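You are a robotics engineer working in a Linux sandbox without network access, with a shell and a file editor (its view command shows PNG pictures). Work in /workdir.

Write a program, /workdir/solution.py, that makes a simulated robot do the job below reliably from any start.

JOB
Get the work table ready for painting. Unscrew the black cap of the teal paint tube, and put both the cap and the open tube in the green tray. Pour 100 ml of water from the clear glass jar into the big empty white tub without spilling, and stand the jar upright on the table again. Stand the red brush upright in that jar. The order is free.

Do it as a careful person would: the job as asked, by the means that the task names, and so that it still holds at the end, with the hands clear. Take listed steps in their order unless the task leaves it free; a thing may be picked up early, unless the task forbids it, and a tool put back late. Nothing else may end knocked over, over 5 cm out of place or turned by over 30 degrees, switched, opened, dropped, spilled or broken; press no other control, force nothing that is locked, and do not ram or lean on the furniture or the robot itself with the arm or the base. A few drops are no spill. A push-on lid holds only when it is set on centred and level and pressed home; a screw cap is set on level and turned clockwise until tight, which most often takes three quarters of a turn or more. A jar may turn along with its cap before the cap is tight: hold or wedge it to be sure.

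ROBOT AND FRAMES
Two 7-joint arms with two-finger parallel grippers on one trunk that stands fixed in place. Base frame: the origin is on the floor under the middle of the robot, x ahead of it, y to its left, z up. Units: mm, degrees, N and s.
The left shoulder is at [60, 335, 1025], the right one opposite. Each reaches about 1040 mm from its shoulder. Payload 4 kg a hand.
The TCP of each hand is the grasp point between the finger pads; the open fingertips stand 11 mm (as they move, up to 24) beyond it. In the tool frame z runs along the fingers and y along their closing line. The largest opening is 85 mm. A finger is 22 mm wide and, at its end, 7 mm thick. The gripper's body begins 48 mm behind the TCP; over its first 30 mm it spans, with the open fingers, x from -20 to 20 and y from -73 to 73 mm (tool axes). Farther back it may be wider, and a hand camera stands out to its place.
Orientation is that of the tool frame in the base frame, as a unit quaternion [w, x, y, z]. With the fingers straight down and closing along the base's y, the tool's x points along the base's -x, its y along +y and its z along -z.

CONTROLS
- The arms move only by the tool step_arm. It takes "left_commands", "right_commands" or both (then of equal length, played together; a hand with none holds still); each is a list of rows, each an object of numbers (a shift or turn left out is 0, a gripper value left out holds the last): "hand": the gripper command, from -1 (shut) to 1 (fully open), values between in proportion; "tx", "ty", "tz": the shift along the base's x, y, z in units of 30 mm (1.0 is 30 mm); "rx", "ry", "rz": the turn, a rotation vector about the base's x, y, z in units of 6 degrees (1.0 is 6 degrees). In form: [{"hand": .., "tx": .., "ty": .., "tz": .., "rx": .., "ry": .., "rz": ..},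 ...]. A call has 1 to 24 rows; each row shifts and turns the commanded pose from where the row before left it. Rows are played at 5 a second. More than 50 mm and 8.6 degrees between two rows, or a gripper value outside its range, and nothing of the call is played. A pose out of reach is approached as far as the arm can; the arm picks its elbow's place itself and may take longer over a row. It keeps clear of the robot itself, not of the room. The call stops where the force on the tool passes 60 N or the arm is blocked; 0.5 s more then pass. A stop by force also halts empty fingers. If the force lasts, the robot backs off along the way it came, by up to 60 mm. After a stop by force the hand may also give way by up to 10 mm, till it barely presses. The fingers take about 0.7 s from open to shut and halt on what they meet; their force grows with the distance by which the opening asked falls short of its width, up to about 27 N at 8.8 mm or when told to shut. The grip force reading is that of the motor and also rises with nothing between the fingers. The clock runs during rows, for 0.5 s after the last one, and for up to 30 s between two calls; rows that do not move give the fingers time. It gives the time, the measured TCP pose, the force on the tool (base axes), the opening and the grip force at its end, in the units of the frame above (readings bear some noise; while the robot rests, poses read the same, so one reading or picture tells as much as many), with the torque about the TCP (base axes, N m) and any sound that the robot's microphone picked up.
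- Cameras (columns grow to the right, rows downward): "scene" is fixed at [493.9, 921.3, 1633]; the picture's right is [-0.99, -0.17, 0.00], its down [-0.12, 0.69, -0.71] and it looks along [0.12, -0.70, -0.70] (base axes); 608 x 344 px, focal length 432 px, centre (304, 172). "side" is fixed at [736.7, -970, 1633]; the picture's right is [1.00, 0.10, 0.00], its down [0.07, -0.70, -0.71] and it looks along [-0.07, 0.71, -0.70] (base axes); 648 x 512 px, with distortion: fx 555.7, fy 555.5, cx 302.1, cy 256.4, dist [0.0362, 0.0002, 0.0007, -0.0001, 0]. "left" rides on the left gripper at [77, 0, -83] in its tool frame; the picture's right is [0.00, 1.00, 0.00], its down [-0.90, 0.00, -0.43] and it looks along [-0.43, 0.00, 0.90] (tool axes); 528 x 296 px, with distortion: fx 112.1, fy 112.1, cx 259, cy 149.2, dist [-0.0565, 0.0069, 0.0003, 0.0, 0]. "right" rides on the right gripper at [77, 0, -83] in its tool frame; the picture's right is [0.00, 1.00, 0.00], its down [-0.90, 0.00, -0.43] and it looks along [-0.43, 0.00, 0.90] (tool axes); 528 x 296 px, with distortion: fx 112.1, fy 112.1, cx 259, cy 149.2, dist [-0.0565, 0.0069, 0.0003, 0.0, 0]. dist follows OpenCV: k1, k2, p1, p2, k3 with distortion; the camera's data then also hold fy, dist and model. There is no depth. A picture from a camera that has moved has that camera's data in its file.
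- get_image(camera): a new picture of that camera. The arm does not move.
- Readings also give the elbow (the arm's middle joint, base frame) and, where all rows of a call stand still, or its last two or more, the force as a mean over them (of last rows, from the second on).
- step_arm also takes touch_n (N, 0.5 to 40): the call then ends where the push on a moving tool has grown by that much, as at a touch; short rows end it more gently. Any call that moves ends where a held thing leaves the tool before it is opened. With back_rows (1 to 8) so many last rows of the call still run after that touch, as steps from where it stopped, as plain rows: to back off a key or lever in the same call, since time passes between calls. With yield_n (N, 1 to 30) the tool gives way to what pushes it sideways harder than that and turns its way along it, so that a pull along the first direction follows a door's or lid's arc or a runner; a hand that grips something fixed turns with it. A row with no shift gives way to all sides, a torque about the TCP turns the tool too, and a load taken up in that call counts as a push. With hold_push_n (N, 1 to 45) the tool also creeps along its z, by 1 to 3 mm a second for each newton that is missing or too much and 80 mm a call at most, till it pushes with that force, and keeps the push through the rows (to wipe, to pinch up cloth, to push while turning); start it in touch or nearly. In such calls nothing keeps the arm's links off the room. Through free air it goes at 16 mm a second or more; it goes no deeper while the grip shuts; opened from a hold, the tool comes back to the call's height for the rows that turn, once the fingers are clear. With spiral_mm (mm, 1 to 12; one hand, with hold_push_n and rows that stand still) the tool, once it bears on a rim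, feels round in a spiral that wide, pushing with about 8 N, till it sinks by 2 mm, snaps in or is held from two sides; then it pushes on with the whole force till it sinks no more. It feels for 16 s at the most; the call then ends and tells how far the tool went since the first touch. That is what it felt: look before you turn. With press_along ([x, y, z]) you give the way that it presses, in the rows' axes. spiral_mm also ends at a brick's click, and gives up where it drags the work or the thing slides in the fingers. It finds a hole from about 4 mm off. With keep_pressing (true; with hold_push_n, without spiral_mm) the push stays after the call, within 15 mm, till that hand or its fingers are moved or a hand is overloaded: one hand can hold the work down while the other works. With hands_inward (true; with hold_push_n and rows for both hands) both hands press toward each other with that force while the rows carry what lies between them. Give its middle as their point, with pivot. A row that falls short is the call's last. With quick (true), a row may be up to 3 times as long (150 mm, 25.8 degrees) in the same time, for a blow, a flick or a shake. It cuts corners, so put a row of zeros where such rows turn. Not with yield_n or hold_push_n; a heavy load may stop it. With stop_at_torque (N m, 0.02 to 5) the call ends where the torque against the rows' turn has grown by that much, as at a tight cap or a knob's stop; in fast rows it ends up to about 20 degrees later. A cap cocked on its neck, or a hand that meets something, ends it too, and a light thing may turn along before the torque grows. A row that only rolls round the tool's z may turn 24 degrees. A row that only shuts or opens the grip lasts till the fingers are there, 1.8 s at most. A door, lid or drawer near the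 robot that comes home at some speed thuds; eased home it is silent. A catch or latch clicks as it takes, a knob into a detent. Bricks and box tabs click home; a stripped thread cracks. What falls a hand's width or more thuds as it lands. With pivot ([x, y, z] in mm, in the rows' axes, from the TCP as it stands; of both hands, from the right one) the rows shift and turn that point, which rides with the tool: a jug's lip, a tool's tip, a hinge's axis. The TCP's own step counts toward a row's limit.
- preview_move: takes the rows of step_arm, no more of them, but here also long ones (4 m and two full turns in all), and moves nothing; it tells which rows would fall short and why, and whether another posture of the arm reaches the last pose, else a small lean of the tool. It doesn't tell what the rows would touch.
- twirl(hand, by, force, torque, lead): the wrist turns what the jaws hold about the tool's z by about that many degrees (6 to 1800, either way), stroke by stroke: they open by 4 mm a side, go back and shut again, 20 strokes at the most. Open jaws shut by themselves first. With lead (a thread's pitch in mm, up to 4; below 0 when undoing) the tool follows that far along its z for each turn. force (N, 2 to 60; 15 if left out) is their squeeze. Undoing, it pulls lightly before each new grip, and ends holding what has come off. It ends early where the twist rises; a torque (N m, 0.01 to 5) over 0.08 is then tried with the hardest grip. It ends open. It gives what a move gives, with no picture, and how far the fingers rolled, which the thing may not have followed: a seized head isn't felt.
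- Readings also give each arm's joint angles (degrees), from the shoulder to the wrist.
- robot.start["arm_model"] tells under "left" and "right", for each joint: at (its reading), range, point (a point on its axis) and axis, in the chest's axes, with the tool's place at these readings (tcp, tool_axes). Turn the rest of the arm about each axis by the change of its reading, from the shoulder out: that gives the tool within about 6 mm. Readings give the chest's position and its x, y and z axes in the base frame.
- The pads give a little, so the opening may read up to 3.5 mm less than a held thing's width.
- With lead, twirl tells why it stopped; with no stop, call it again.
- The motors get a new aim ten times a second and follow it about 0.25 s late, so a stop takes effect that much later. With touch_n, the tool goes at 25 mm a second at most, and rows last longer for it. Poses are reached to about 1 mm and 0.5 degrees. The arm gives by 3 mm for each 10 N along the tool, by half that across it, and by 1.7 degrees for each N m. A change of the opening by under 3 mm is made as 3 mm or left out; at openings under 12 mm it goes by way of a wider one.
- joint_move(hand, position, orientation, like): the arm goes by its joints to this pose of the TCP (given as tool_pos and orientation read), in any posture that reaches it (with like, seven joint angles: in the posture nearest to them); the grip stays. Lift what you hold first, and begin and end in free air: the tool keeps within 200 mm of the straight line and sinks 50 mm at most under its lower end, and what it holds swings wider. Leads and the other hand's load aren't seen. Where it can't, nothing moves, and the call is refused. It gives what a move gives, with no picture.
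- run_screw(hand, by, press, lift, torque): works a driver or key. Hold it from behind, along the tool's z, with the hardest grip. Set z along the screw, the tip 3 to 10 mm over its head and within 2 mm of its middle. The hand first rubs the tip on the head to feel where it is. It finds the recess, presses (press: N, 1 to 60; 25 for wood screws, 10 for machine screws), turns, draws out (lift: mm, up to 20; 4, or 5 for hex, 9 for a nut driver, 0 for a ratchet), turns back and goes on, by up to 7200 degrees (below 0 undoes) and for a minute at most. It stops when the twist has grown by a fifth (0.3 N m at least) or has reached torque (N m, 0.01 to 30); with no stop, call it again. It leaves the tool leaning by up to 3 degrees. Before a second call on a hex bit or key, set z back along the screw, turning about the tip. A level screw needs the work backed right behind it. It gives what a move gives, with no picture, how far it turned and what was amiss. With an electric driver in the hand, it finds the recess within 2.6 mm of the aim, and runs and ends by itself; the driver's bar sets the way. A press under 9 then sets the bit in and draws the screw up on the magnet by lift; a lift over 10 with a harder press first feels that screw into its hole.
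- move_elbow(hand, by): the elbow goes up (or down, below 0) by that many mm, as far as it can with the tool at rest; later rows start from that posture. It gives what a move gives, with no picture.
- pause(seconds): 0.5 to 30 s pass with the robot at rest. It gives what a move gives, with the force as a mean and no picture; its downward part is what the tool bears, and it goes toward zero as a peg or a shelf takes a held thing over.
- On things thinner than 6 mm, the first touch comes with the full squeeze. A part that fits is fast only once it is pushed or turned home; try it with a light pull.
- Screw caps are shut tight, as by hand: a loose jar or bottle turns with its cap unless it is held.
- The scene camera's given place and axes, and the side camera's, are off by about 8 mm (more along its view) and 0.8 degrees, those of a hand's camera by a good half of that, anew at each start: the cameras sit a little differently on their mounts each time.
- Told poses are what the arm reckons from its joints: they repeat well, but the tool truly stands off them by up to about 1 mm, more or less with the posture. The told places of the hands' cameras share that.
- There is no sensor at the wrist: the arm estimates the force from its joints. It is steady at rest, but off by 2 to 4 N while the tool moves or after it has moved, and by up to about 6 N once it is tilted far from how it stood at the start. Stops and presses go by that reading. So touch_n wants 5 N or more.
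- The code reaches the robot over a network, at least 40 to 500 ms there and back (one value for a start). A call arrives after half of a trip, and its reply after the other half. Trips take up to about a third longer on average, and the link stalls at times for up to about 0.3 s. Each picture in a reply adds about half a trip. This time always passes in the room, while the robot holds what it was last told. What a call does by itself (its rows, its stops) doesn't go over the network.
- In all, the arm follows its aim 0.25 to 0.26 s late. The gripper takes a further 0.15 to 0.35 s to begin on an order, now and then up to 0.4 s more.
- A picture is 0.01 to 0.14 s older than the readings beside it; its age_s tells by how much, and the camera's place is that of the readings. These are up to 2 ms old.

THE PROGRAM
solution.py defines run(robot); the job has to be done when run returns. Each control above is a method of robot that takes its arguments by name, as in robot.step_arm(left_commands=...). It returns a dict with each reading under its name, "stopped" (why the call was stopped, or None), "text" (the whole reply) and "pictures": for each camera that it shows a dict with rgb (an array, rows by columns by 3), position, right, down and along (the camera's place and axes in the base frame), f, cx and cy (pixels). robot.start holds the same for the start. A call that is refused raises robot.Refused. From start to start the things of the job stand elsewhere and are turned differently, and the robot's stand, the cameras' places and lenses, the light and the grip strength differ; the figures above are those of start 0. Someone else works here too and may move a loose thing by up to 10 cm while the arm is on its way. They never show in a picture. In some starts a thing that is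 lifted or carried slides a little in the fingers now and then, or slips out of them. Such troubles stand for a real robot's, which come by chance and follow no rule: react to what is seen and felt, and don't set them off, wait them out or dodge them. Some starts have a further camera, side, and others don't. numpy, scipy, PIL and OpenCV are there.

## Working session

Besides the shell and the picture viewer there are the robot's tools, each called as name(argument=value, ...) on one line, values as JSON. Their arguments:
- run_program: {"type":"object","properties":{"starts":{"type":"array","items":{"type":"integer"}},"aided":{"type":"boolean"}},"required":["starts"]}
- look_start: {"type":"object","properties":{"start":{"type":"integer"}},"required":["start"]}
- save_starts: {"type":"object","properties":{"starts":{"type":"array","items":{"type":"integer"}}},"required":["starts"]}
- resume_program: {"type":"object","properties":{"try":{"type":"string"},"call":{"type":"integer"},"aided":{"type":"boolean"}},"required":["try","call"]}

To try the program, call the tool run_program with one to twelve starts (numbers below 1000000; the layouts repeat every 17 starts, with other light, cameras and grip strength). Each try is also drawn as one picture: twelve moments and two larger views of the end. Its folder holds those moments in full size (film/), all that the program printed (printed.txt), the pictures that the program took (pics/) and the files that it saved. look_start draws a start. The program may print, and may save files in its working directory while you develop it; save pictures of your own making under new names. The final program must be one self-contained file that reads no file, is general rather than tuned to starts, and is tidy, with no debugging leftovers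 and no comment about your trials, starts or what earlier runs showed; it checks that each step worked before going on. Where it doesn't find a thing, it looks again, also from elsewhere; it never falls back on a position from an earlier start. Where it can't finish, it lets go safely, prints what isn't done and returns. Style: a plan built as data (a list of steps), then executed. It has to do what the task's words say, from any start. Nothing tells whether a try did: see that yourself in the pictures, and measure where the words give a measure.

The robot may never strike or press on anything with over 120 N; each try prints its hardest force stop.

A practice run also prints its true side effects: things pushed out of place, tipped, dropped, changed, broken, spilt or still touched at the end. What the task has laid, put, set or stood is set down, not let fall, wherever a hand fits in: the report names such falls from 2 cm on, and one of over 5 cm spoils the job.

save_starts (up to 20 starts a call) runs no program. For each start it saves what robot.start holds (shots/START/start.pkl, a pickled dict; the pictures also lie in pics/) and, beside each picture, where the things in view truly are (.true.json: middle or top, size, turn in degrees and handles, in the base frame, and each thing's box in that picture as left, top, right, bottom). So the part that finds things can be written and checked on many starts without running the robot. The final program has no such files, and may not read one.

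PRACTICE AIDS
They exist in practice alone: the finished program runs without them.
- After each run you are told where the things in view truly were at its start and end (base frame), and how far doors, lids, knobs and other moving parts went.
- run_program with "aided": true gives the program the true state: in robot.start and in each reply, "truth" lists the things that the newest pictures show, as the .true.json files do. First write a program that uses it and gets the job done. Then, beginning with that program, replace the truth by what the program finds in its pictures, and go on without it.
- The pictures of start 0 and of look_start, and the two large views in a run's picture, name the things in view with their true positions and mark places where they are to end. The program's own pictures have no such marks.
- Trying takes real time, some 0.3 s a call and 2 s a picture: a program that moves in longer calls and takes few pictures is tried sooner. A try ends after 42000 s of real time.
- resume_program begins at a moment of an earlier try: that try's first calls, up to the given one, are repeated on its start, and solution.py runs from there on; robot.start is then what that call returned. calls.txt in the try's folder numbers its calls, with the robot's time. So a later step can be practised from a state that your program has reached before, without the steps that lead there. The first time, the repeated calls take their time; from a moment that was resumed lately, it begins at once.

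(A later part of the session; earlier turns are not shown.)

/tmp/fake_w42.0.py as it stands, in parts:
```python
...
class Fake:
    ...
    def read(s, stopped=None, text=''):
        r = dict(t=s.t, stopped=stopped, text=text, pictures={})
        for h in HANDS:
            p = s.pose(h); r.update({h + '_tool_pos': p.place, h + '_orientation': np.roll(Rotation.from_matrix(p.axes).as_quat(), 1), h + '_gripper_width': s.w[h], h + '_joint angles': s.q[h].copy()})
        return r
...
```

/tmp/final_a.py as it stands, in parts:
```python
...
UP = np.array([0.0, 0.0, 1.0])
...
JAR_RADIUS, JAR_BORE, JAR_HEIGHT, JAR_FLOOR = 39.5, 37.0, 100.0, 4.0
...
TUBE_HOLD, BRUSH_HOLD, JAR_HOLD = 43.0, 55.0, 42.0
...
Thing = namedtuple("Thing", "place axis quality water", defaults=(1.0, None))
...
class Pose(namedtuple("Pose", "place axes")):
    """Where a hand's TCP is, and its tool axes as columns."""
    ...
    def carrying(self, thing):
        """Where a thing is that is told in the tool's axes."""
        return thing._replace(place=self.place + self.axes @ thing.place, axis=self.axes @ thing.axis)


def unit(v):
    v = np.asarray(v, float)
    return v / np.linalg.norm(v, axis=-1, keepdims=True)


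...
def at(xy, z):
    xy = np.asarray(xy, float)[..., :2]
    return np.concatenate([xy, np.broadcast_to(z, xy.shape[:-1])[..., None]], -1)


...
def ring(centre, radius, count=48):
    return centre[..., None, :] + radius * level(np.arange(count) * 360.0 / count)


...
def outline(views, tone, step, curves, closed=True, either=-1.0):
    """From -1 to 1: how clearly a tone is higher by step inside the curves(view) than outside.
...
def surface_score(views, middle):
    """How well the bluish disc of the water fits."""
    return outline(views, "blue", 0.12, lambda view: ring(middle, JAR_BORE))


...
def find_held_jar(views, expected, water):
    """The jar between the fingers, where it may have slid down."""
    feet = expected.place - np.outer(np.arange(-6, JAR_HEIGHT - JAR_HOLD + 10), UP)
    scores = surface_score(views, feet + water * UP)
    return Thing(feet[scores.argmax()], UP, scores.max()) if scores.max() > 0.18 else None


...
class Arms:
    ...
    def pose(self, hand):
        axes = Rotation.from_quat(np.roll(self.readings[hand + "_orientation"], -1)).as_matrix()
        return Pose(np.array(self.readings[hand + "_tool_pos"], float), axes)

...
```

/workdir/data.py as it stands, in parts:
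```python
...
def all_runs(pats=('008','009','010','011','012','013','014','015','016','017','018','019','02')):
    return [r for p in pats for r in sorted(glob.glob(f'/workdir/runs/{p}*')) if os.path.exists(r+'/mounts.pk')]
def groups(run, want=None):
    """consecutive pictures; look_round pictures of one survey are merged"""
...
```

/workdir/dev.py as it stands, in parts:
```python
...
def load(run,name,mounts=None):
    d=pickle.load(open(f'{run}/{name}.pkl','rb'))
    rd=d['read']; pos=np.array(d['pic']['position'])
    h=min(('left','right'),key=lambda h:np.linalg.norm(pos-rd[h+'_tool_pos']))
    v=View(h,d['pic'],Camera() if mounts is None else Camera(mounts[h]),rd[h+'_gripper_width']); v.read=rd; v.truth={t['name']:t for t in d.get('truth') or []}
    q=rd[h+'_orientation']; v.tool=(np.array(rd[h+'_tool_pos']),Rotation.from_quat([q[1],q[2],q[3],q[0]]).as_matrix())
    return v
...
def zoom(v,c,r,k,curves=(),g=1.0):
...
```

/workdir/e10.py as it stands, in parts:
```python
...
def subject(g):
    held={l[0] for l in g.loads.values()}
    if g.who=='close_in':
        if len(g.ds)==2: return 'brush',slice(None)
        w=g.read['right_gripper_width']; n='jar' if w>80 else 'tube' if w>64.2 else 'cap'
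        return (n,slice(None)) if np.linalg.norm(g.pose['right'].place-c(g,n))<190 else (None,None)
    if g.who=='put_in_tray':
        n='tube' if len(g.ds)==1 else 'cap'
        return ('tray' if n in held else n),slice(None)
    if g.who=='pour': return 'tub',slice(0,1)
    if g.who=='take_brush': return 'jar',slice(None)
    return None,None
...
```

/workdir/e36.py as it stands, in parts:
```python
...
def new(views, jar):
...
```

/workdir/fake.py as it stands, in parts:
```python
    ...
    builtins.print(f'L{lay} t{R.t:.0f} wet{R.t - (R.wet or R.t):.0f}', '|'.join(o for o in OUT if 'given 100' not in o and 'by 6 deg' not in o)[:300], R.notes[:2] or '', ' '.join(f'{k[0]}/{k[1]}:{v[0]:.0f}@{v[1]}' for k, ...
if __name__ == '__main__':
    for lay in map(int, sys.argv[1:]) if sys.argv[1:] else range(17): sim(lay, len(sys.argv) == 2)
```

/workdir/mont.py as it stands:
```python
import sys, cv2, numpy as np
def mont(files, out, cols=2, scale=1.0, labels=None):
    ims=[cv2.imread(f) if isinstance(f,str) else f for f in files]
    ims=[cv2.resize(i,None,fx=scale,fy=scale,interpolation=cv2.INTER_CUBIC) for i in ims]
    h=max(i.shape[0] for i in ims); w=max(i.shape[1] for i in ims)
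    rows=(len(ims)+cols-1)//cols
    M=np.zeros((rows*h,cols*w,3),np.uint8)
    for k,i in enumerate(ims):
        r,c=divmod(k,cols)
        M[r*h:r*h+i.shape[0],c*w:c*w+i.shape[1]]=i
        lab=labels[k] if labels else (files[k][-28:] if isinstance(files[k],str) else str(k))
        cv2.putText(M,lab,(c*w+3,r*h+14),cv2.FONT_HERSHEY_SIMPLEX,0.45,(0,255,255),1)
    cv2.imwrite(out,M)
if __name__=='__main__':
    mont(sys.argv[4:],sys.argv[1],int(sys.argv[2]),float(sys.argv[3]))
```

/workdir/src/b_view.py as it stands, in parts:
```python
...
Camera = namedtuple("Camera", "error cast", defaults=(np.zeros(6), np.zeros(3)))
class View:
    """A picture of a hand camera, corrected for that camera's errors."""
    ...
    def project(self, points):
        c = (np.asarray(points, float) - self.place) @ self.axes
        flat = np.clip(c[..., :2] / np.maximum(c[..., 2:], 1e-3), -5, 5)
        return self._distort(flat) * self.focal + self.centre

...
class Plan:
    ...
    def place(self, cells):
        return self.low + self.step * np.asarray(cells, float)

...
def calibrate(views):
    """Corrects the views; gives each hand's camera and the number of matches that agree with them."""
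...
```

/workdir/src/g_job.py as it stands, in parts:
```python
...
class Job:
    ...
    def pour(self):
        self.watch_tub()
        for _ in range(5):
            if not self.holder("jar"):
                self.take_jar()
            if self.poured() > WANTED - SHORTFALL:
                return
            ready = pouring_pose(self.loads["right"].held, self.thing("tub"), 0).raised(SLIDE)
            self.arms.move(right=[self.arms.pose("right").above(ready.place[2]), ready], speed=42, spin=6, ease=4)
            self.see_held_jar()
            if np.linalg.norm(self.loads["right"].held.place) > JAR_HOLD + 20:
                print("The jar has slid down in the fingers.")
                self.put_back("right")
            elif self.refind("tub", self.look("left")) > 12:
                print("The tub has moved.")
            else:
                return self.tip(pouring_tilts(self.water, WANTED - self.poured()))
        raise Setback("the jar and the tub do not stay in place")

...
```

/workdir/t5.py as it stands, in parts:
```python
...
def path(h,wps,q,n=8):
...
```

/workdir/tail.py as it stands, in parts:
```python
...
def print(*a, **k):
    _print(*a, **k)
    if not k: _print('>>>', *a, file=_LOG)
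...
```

View /workdir/v/a.png

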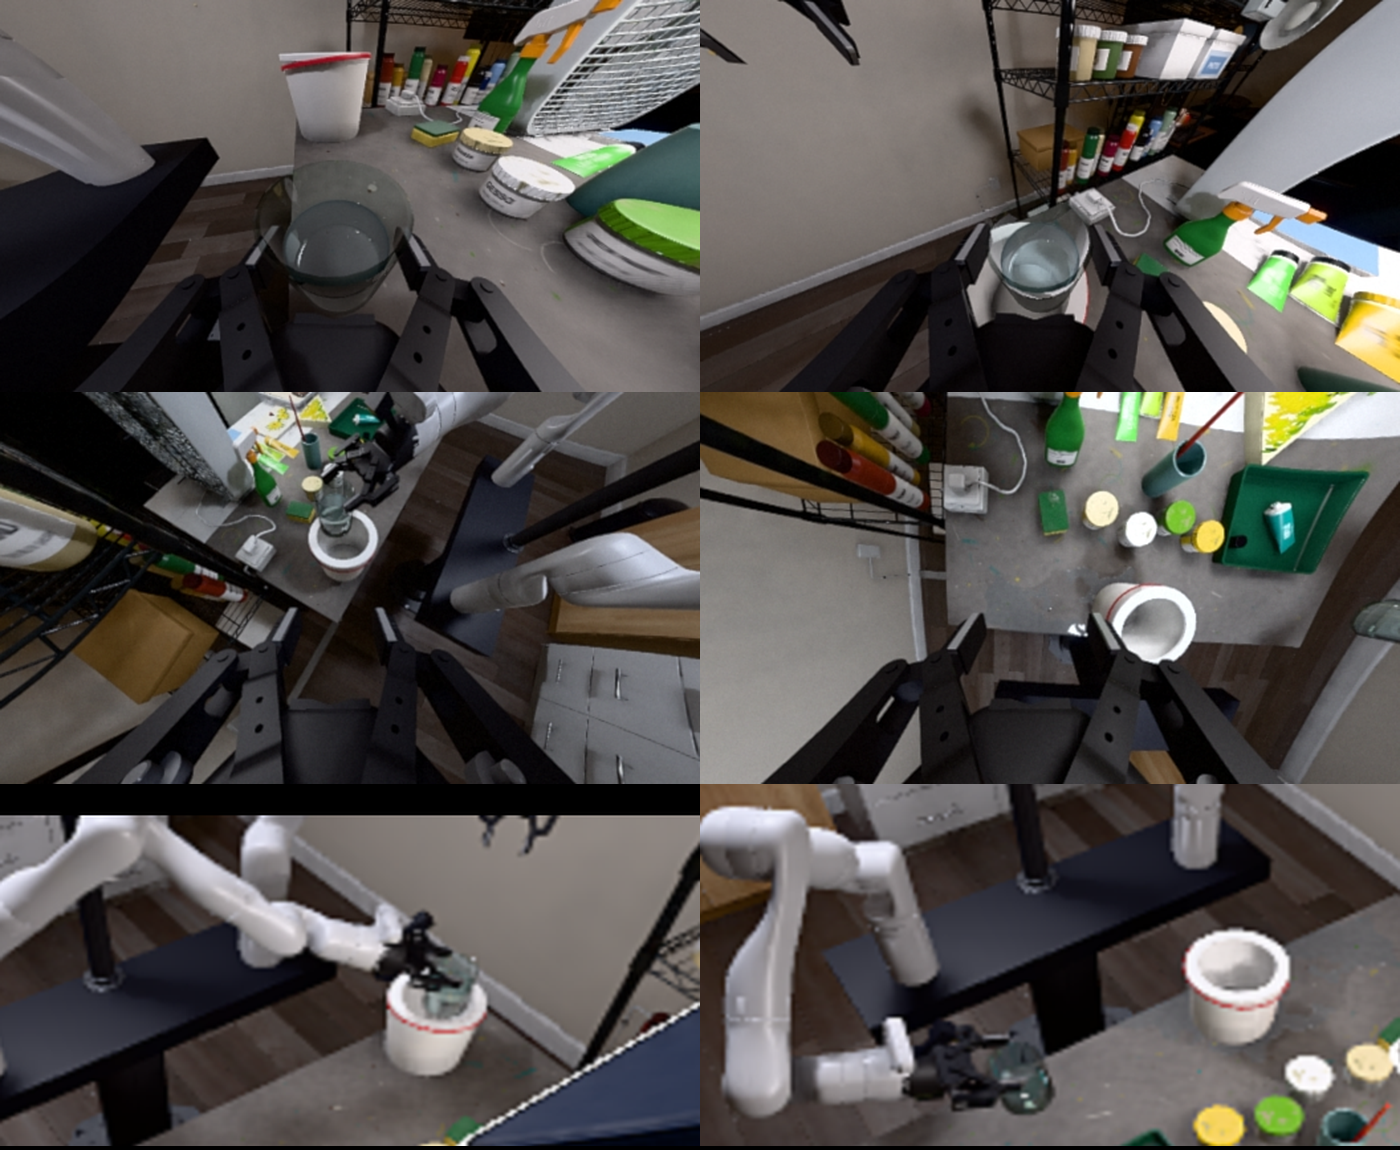

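```bash
cd /workdir && for s in 126 128 135; do ls runs/017_start$s/pics | grep png | sed 's/.png//;s/_left/L/;s/_right/R/' | tr '\n' ' '; echo; done; cat dev.py; cat > pv.py <<'E'
from dev import *
import json
from PIL import Image
def pics(run):
    fs=sorted(f for f in glob.glob(run+'/pics/*.png') if not os.path.basename(f).startswith('000'))
    out=[]
    for f in fs:
        p=json.load(open(f[:-4]+'.json')); p['rgb']=np.array(Image.open(f).convert('RGB')); p['hand']=f.split('_')[-1][:-4]; p['n']=int(os.path.basename(f)[:3]); out.append(p)
    return out
def cams(ps):
    vs=[View(p['hand'],p,Camera(),85) for p in ps[:8]]
    return calibrate(vs)[0],vs
def tool_pose(p):
    cam=np.array([[0,1,0],[-0.9,0,-0.43],[-0.43,0,0.9]]).T; cam=Rotation.from_matrix(cam).as_matrix()
    A=Rotation.from_matrix(np.array([p['right'],p['down'],p['along']]).T).as_matrix()@cam.T
    return Pose(np.array(p['position'])-A@[77,0,-83],A)
E
python3 - <<'E'
from pv import *
W=Image.new('RGB',(1500,1000))
for k,s in enumerate((127,126,128)):
    ps=pics(f'runs/017_start{s}'); a,b=ps[24],ps[25]; print(s,a['n'],a['hand'],tool_pose(a).place.round(),b['n'])
    W.paste(Image.fromarray(a['rgb']).crop((170,100,350,280)).resize((500,500),Image.LANCZOS),(500*k,0))
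    W.paste(Image.fromarray(b['rgb']).crop((200,0,370,170)).resize((500,500),Image.LANCZOS),(500*k,500))
W.save('v/b.png')
E
```

```text
000L 000R 000_scene 000_side 005L 006R 008L 009R 012L 013R 015L 016R 019R 021R 027L 028R 031L 032R 040R 047R 051L 052R 058L 059R 068R 070R 072R 075R 080R 081L 090R 093R 096L 097R 099L 100R 106R 113L 114R 116L 
000L 000R 000_scene 000_side 005L 006R 008L 009R 012L 013R 015L 016R 019R 021R 027L 028R 031L 032R 040R 046R 050L 051R 058L 059R 067R 069R 071R 074R 078R 079L 089R 092R 095L 096R 098L 100R 106R 113L 114R 116L 
000L 000R 000_scene 000_side 005L 006R 008L 010R 012L 013R 016L 017R 020R 022R 028L 029R 032L 033R 052L 053R 055L 056R 059L 060R 063R 069R 073R 075R 081L 082R 084L 086R 088L 089R 091L 092R 102L 103R 105L 107R 109L 110R 120L 121R 123L 124R 126L 127R 136L 137R 140L 141R 143L 144R 165R 167R 169R 172R 176R 177L 186R 188R 192L 193R 195L 196R 201R 208L 209R 211L 
import glob, pickle, time, json, os, sys
exec(''.join(open(f).read() for f in sorted(glob.glob('/workdir/src/*.py'))))
np.set_printoptions(precision=2, suppress=True, linewidth=170)
from mont import mont
def load(run,name,mounts=None):
    d=pickle.load(open(f'{run}/{name}.pkl','rb'))
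    rd=d['read']; pos=np.array(d['pic']['position'])
    h=min(('left','right'),key=lambda h:np.linalg.norm(pos-rd[h+'_tool_pos']))
    v=View(h,d['pic'],Camera() if mounts is None else Camera(mounts[h]),rd[h+'_gripper_width']); v.read=rd; v.truth={t['name']:t for t in d.get('truth') or []}
    q=rd[h+'_orientation']; v.tool=(np.array(rd[h+'_tool_pos']),Rotation.from_quat([q[1],q[2],q[3],q[0]]).as_matrix())
    return v
SURV=['sr0','sr1','sr2','sr3','sl0','sl1','sl2','sl3']
def bgr(v,g=1.0): return (255*(np.clip(v.rgb[...,::-1],0,255)/255)**g).astype(np.uint8)
def zoom(v,c,r,k,curves=(),g=1.0):
    x,y=int(c[0]),int(c[1]); rx,ry=(r,r) if np.isscalar(r) else r
    im=cv2.copyMakeBorder(bgr(v,g),300,300,300,300,cv2.BORDER_CONSTANT)[y-ry+300:y+ry+300,x-rx+300:x+rx+300]
    im=cv2.resize(im,None,fx=k,fy=k,interpolation=cv2.INTER_CUBIC)
    cols=[(0,0,255),(0,255,0),(255,128,0),(0,255,255),(255,0,255)]
    for n,px in enumerate(curves):
        for p in np.reshape(px,(-1,2)):
            q=(p-[x-rx,y-ry]+0.5)*k-0.5
            if np.isfinite(q).all() and abs(q).max()<5000: cv2.circle(im,(int(round(q[0])),int(round(q[1]))),1,cols[n%5],-1)
    return im
def survey_views(run):
    m=pickle.load(open(run+'/mounts.pk','rb'))
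    return [load(run,'p%03d'%n,m) for n in (2,3,5,6,8,9,11,12)]
def truths(views):
    T={}
    for v in views: T.update(v.truth)
    return T
127 82 right [ 514.  395. 1007.] 83
126 80 right [ 483.  353. 1008.] 81
128 78 right [ 564.  223. 1007.] 79
```

View /workdir/v/b.png

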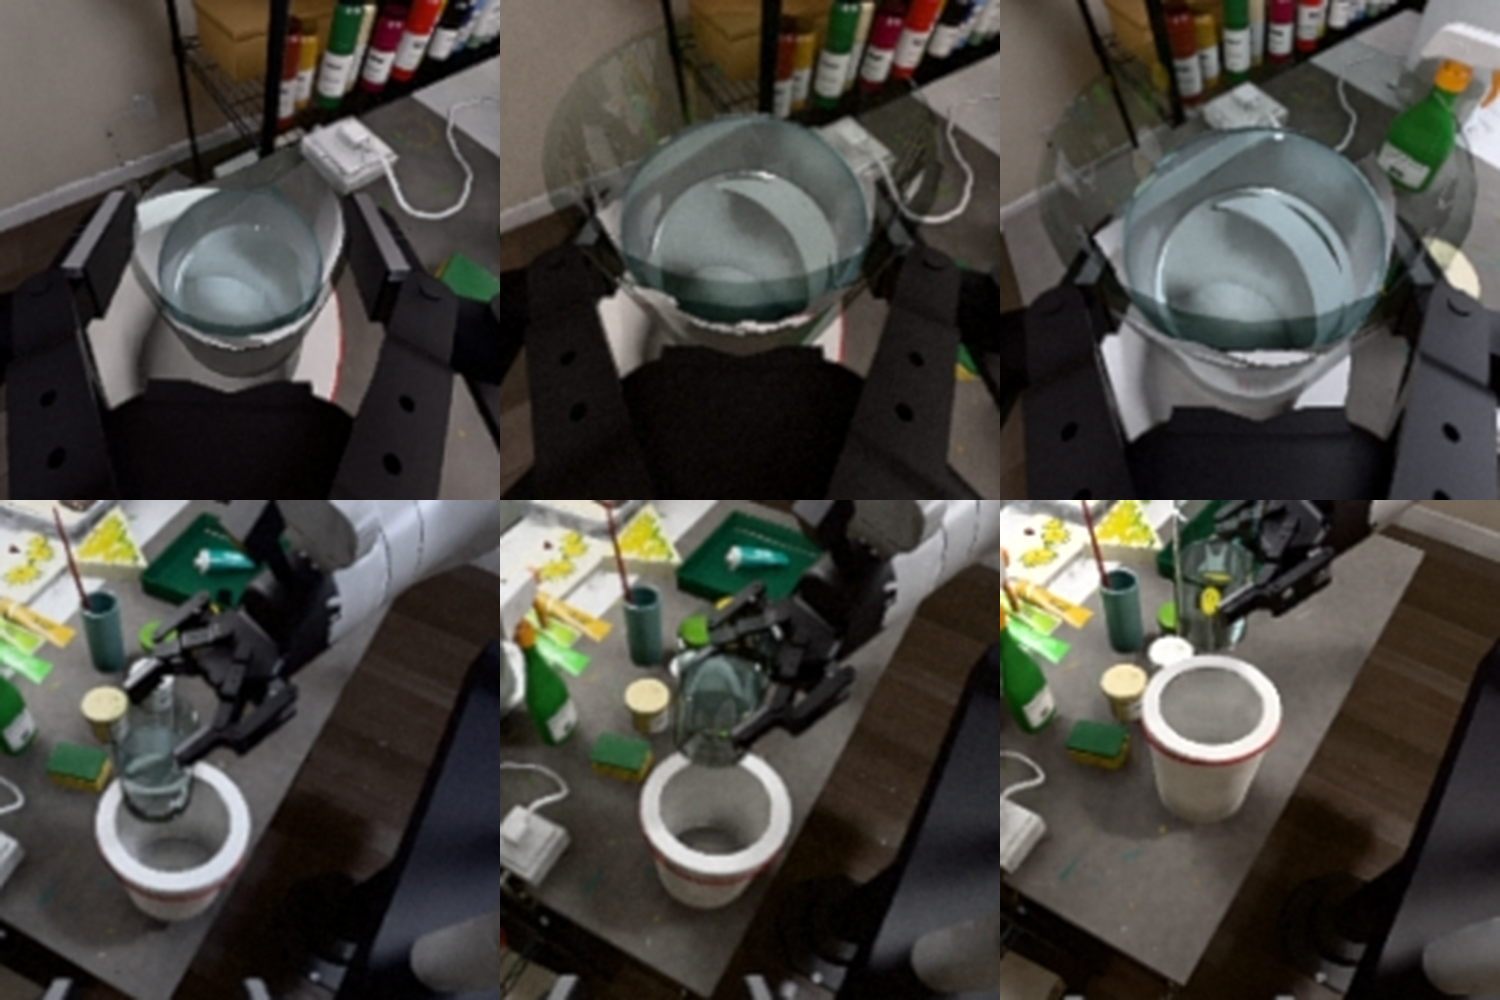

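```bash
cd /workdir
python3 - <<'E'
from pv import *
import matplotlib
E
python3 - <<'E'
from pv import *
for s in (127,126,128):
    ps=pics(f'runs/017_start{s}'); C,vs=cams(ps); a=ps[24]
    v=View('right',a,C['right'],77); P=tool_pose(a)
    foot=P.place-JAR_HOLD*UP+5*unit(at(P.axes[:,2],0))
    d=np.arange(-6,72,3); feet=foot-np.outer(d,UP)
    print(s); print(d); print(surface_score([v],feet+62*UP))
    print(outline([v],'green',0.08,lambda view:ring(feet+100*UP,JAR_RADIUS)))
    print(outline([v],'dark',0.25,lambda view:ring(feet+62*UP,JAR_BORE)))
    if s==127: cv2.imwrite('v/a.png',zoom(v,(259,190),90,6,[v.project(ring(foot+(62-k)*UP,JAR_BORE)) for k in (0,25,50)]))
E
```

```text
127
[-6 -3  0  3  6  9 12 15 18 21 24 27 30 33 36 39 42 45 48 51 54 57 60 63 66 69]
[ 0.02  0.13  0.25  0.27  0.3   0.26  0.16  0.06 -0.1  -0.02  0.08  0.14  0.17  0.13  0.11  0.14  0.17  0.22  0.31  0.36  0.34  0.2   0.08  0.05  0.09  0.1 ]
[-0.12 -0.    0.02 -0.03  0.03 -0.19 -0.11  0.11  0.02  0.05  0.28  0.22  0.11  0.03  0.03  0.04  0.07  0.12  0.16  0.11  0.19  0.15 -0.11 -0.07  0.05  0.11]
[-0.1  -0.14  0.04  0.13  0.12 -0.05  0.06  0.31  0.24  0.02 -0.14 -0.1  -0.1  -0.09 -0.04  0.    0.03  0.02  0.03  0.14  0.15  0.18  0.18  0.11  0.09  0.07]
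126
[-6 -3  0  3  6  9 12 15 18 21 24 27 30 33 36 39 42 45 48 51 54 57 60 63 66 69]
[-0.04 -0.13 -0.1   0.34  0.66  0.68  0.34 -0.    0.06  0.13  0.12  0.12  0.1   0.05  0.04  0.03  0.05  0.11  0.13  0.07  0.04 -0.02 -0.05 -0.06 -0.05 -0.06]
[-0.08 -0.   -0.02  0.02  0.15  0.09 -0.11 -0.22 -0.11  0.05  0.08  0.12  0.33  0.33  0.21  0.04  0.12  0.26  0.45  0.36 -0.15 -0.22 -0.13 -0.06 -0.04 -0.01]
[-0.06 -0.09 -0.   -0.01  0.01 -0.02 -0.11 -0.05 -0.07 -0.09 -0.05 -0.01  0.02  0.02  0.03  0.08 -0.23 -0.54 -0.45 -0.25 -0.07  0.08  0.13  0.12  0.1   0.11]
128
[-6 -3  0  3  6  9 12 15 18 21 24 27 30 33 36 39 42 45 48 51 54 57 60 63 66 69]
[ 0.11  0.02  0.09  0.33  0.33  0.01 -0.03 -0.03 -0.01 -0.03 -0.04 -0.05 -0.03 -0.01  0.    0.05  0.07  0.07  0.09  0.11  0.07  0.   -0.03 -0.02 -0.02 -0.02]
[-0.09 -0.11  0.06  0.24  0.27  0.05  0.11  0.03  0.03 -0.02 -0.1  -0.07  0.15  0.07  0.04  0.    0.18  0.36  0.11 -0.07 -0.04 -0.02 -0.04 -0.06 -0.06 -0.07]
[-0.06 -0.04 -0.03 -0.08 -0.12 -0.17 -0.11 -0.04  0.08  0.11  0.16  0.16  0.1   0.06  0.13  0.06 -0.42 -0.57 -0.39  0.    0.09  0.01 -0.05  0.    0.06  0.12]Traceback (most recent call last):
  File "<stdin>", line 2, in <module>
ModuleNotFoundError: No module named 'matplotlib'
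```

View /workdir/v/a.png

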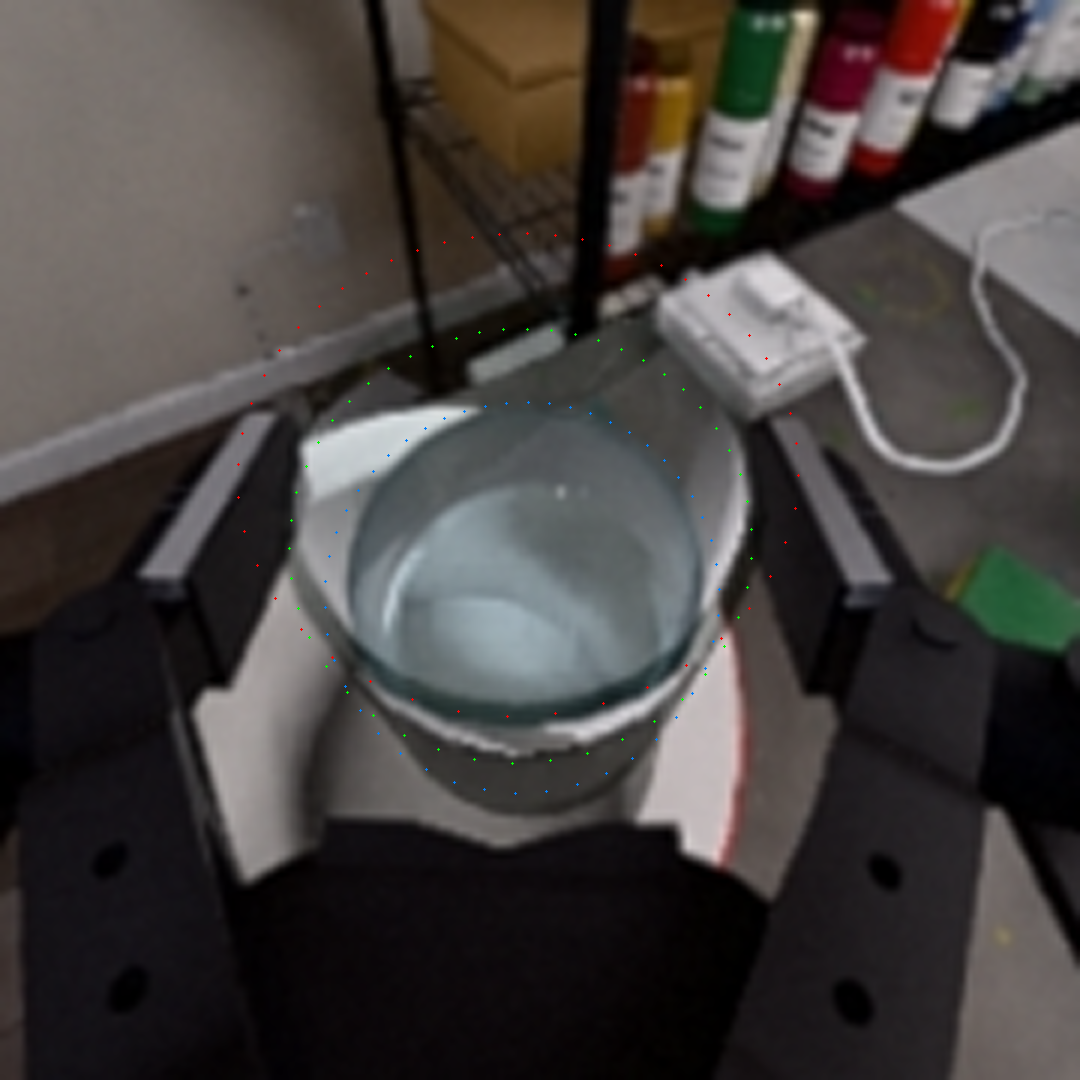

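View /workdir/runs/017_start135/film.png

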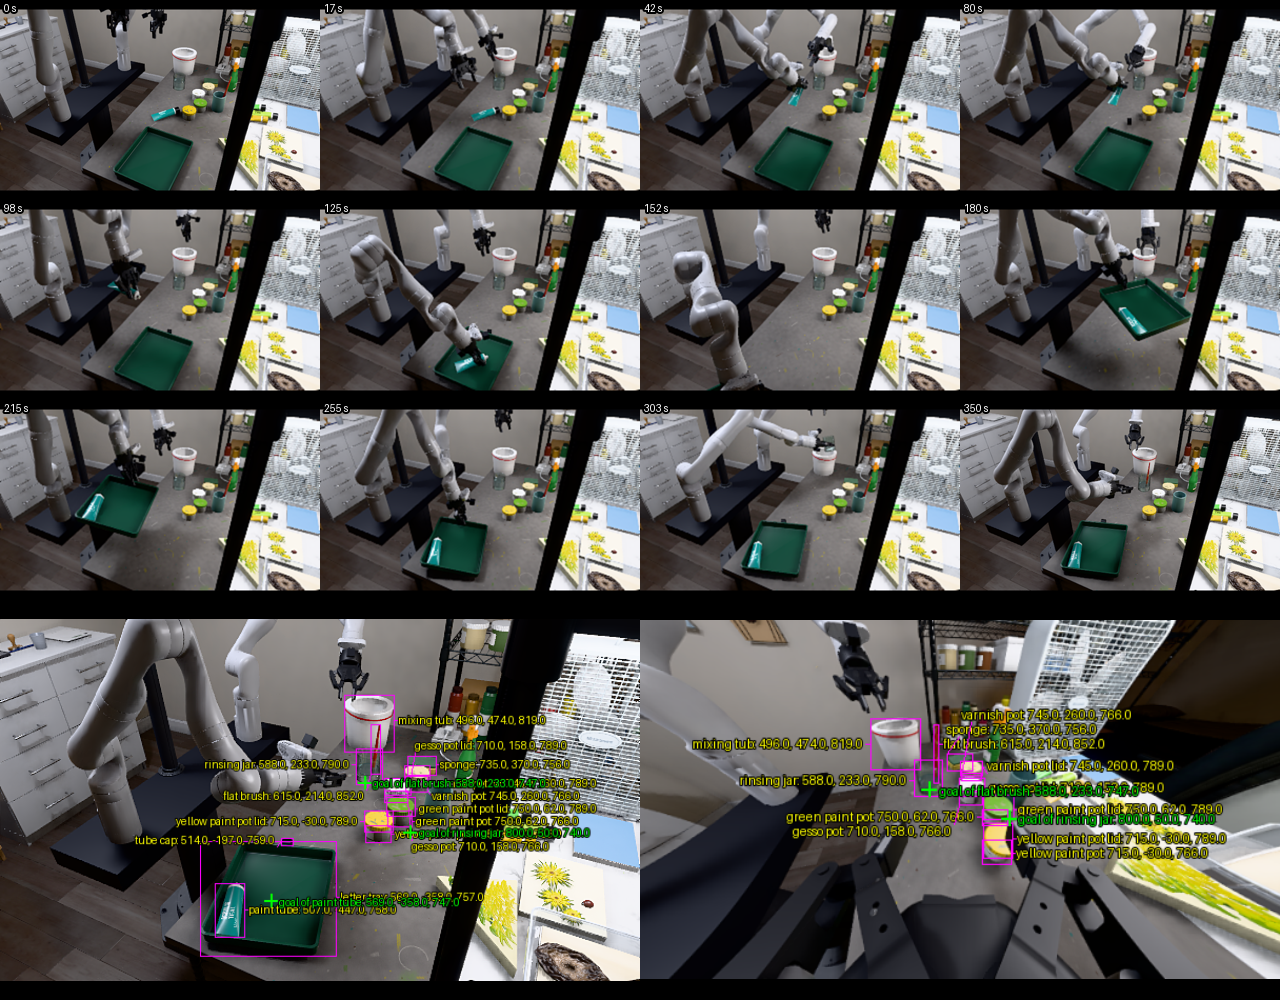

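```bash
cd /workdir && python3 - <<'E'
from pv import *
ps={p['n']:p for p in pics('runs/017_start135')}
W=Image.new('RGB',(1584,888))
for k,n in enumerate((53,56,60,63,69,73,75,82,86)):
    p=ps[n]; print(n,p['hand'],tool_pose(p).place.round())
    W.paste(Image.fromarray(p['rgb']),(528*(k%3),296*(k//3)))
W.save('v/b.png')
E
sed -n 26,75p runs/017_start135/calls.txt | awk '{printf "%s:%s:%s ",$1,$2,$4}'
```

```text
53 right [ 560. -341. 1061.]
56 right [ 622. -191. 1031.]
60 right [ 471. -191. 1011.]
63 right [ 697. -392.  917.]
69 right [ 691. -400.  935.]
73 right [ 621. -231.  877.]
75 right [ 649. -219.  814.]
82 right [ 747. -453.  920.]
86 right [ 706. -746.  921.]
26:44.2:get_image 27:44.5:get_image 28:47.5:step_arm 29:74.9:twirl 30:76.6:step_arm 31:78.6:step_arm 32:80.3:pause 33:81.6:step_arm 34:82.9:step_arm 35:84.8:step_arm 36:86.9:step_arm 37:93.2:joint_move 38:98.4:joint_move 39:99.5:step_arm 40:99.8:get_image 41:100.1:get_image 42:102.7:step_arm 43:102.9:get_image 44:103.2:get_image 45:105.5:step_arm 46:105.8:get_image 47:106.1:get_image 48:117.7:step_arm 49:117.9:get_image 50:121.0:step_arm 51:123.9:step_arm 52:125.2:step_arm 53:127.2:step_arm 54:127.4:get_image 55:131.0:step_arm 56:133.4:step_arm 57:133.7:get_image 58:135.2:step_arm 59:135.4:get_image 60:138.3:step_arm 61:144.1:step_arm 62:145.7:step_arm 63:148.0:step_arm 64:148.2:get_image 65:148.5:get_image 66:151.6:step_arm 67:151.8:get_image 68:152.1:get_image 69:154.8:step_arm 70:155.0:get_image 71:155.3:get_image 72:158.1:step_arm 73:158.3:get_image 74:158.6:get_image 75:161.0:pause 
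```

View /workdir/v/b.png

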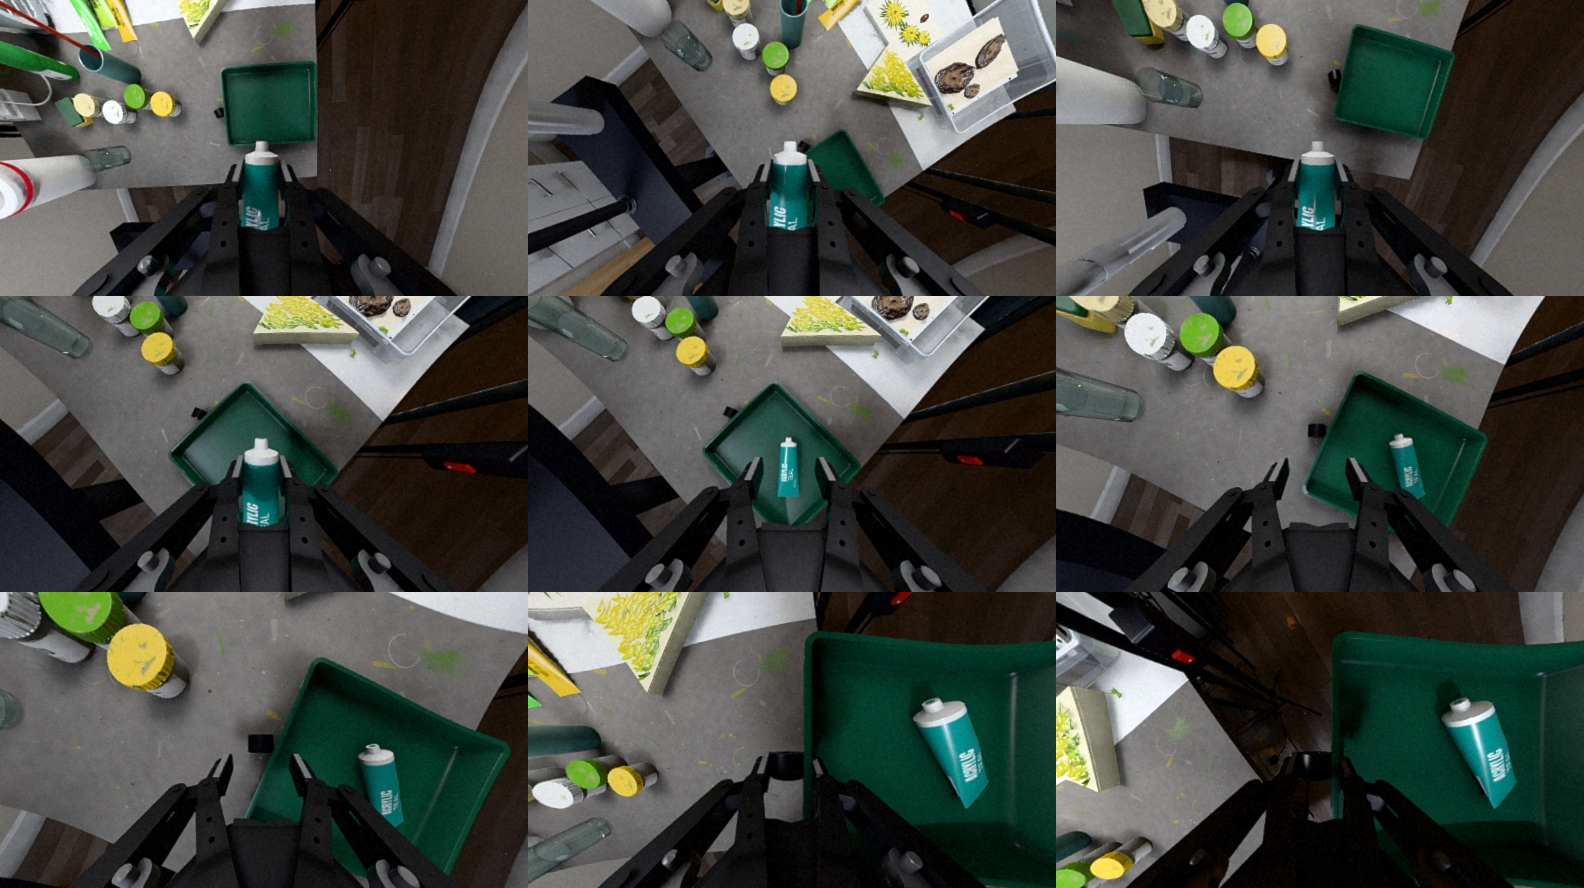

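```bash
cd /workdir && cat > hj.py <<'E'
from data import *
import pv
def dataset():
    if os.path.exists('hj.pk'): return pickle.load(open('hj.pk','rb'))
    D=[]
    for run in all_runs():
        try: gs=groups(run,['see_held_jar'])
        except Exception as e: print(run,e); continue
        for g in gs:
            if 'right' not in g.loads: continue
            e=g.pose['right'].carrying(g.loads['right'][1]); T=g.T.get('jar')
            D.append(dict(tag=g.tag,pic=g.ds[0]['pic'],cam=tuple(g.cams['right']),w=g.read['right_gripper_width'],pose=tuple(g.pose['right']),exp=tuple(e),
                          truth=None if T is None else np.array(T['centre'],float)-50*UP))
    for run in sorted(glob.glob('runs/017*')):
        ps=pv.pics(run); C,vs=pv.cams(ps)
        for a,b in zip(ps,ps[1:]):
            P=pv.tool_pose(a)
            if a['hand']=='right' and b['hand']=='left' and 995<P.place[2]<1020 and abs(P.axes[2,2]+0.342)<0.03:
                foot=P.place-JAR_HOLD*UP+5*unit(at(P.axes[:,2],0))
                D.append(dict(tag=run[5:].replace('_start','/')+':%d'%a['n'],pic=a,cam=tuple(C['right']),w=77,pose=tuple(P),exp=(foot,UP,1,62.),truth=None))
    pickle.dump(D,open('hj.pk','wb')); return D
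D=dataset()
for d in D: d['v']=View('right',d['pic'],Camera(*d['cam']),d['w']); d['e']=Thing(*d['exp']); d['P']=Pose(*d['pose'])
if __name__=='__main__':
    for d in D:
        j=find_held_jar([d['v']],d['e'],d['e'].water or 62)
        off=None if d['truth'] is None else ((d['truth']-d['e'].place)).round()
        if j is None or j.quality<0.35 or abs(j.place-d['e'].place)[2]>10 or d['w']<76 or (off is not None and 8<abs(off).max()<90): print(d['tag'],d['w'],round(d['e'].water or 0,1),off,j and ((j.place-d['e'].place).round(),round(j.quality,2)))
    print(len(D))
E
time python3 hj.py; grep -l "slid" runs/*/printed.txt runs/*/log.txt 2>/dev/null | head
```

```text
012/67:86 78.8 88.0 [-1.  0.  1.] (array([  0.,   0., -24.]), np.float64(0.59))
012/68:88 79.2 88.6 [-1. -3.  0.] (array([  0.,   0., -26.]), np.float64(0.44))
012/68:105 79.2 88.6 [-1. -3. -0.] (array([  0.,   0., -28.]), np.float64(0.5))
012/68:121 79.2 85.9 [-2. -2. -0.] (array([  0.,   0., -24.]), np.float64(0.45))
012/68:161 78.8 88.6 [-2. -3.  0.] (array([  0.,   0., -27.]), np.float64(0.49))
012/68:177 78.4 88.6 [-1. -3. -0.] (array([  0.,   0., -26.]), np.float64(0.46))
012/68:193 77.3 79.0 [-1. -1. -0.] (array([  0.,   0., -16.]), np.float64(0.43))
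012/68:209 77.3 76.4 [-1. -2.  0.] (array([  0.,   0., -14.]), np.float64(0.41))
012/68:225 77.3 101.4 [-2. -2.  1.] (array([  0.,   0., -39.]), np.float64(0.44))
012/68:259 77.3 88.6 [-1. -2. -0.] (array([  0.,   0., -26.]), np.float64(0.42))
012/68:275 78.4 75.2 [-1. -2.  0.] (array([  0.,   0., -12.]), np.float64(0.5))
012/68:291 78.8 88.0 [-1. -1. -0.] (array([  0.,   0., -24.]), np.float64(0.42))
012/68:307 77.3 88.6 [-0. -0.  1.] (array([  0.,   0., -24.]), np.float64(0.41))
012/68:323 79.2 76.9 [-2. -3.  0.] (array([  0.,   0., -14.]), np.float64(0.44))
012/68:357 79.2 77.4 [-1. -2.  0.] (array([  0.,   0., -15.]), np.float64(0.4))
012/68:405 78.1 88.6 [-1. -2.  0.] (array([  0.,   0., -26.]), np.float64(0.44))
012/68:421 78.1 88.6 [-2. -2. -0.] (array([  0.,   0., -25.]), np.float64(0.43))
012/69:61 79.2 63.7 [-1.  3.  0.] (array([0., 0., 3.]), np.float64(0.35))
012/72:86 78.1 89.4 [-2. -1. -2.] (array([  0.,   0., -27.]), np.float64(0.43))
012/72:101 78.7 91.2 [-2. -1.  1.] (array([  0.,   0., -28.]), np.float64(0.49))
012/72:140 77.6 78.2 [-0. -1.  1.] (array([  0.,   0., -15.]), np.float64(0.45))
012/72:179 77.3 102.8 [ 0. -1. -2.] (array([  0.,   0., -40.]), np.float64(0.47))
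012/72:216 78.1 101.1 [-1. -2. -0.] (array([  0.,   0., -39.]), np.float64(0.47))
013/64:28 78.8 59.6 [-0. -2.  0.] (array([0., 0., 2.]), np.float64(0.32))
013/84:27 77.9 63.5 [  1.   2. -45.] (array([  0.,   0., -39.]), np.float64(0.44))
014/85:64 78.3 60.8 [ 1.  1. -0.] (array([0., 0., 1.]), np.float64(0.25))
014/88:64 77.6 63.5 [1. 1. 1.] (array([0., 0., 1.]), np.float64(0.24))
014/91:64 78.7 63.0 [-1.  0. -3.] (array([0., 0., 6.]), np.float64(0.21))
014/94:64 77.2 63.7 [ 2.  2. -3.] (array([ 0.,  0., -4.]), np.float64(0.29))
015/112:64 77.1 61.7 None (array([0., 0., 0.]), np.float64(0.33))
016/117:112 78.4 61.7 [1. 0. 0.] (array([0., 0., 1.]), np.float64(0.33))
016/121:94 78.5 63.1 [ 2.  0. -0.] (array([0., 0., 3.]), np.float64(0.23))
017/127:82 77 62.0 None (array([  0.,   0., -52.]), np.float64(0.37))
98
runs/012_start63/printed.txt
runs/012_start67/printed.txt
runs/012_start68/printed.txt
runs/012_start72/printed.txt
runs/013_start84/printed.txt
runs/012_start63/log.txt
runs/012_start67/log.txt
runs/012_start68/log.txt
runs/012_start72/log.txt
runs/013_start84/log.txt
real	1m11.514s
user	1m6.882s
sys	0m4.627s
```

```bash
cd /workdir && python3 - <<'E'
from hj import *
tags=['017/127:82','013/84:27','014/91:64','016/121:94','014/85:64','014/88:64','017/128:78','017/126:80']
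rows=[]
for t in tags:
    d=next(x for x in D if x['tag']==t); v=d['v']
    im=bgr(v)[105:265,180:340]
    b=v.tones['blue'][105:265,180:340]; b=cv2.cvtColor(np.clip(128+b*400,0,255).astype(np.uint8),cv2.COLOR_GRAY2BGR)
    rows.append(cv2.resize(np.hstack([im,b]),None,fx=2,fy=2,interpolation=cv2.INTER_CUBIC))
cv2.imwrite('v/a.png',np.vstack([np.hstack(rows[k:k+2]) for k in range(0,8,2)]))
print([ (d['tag'],d['w']) for d in D if d['tag'].startswith('012/63')]); 
E
grep -n "slid" runs/012_start63/printed.txt | head -3
```

```text
[('012/63:61', 79.2), ('012/63:86', 79.2)]
2:The jar has slid down in the fingers.
```

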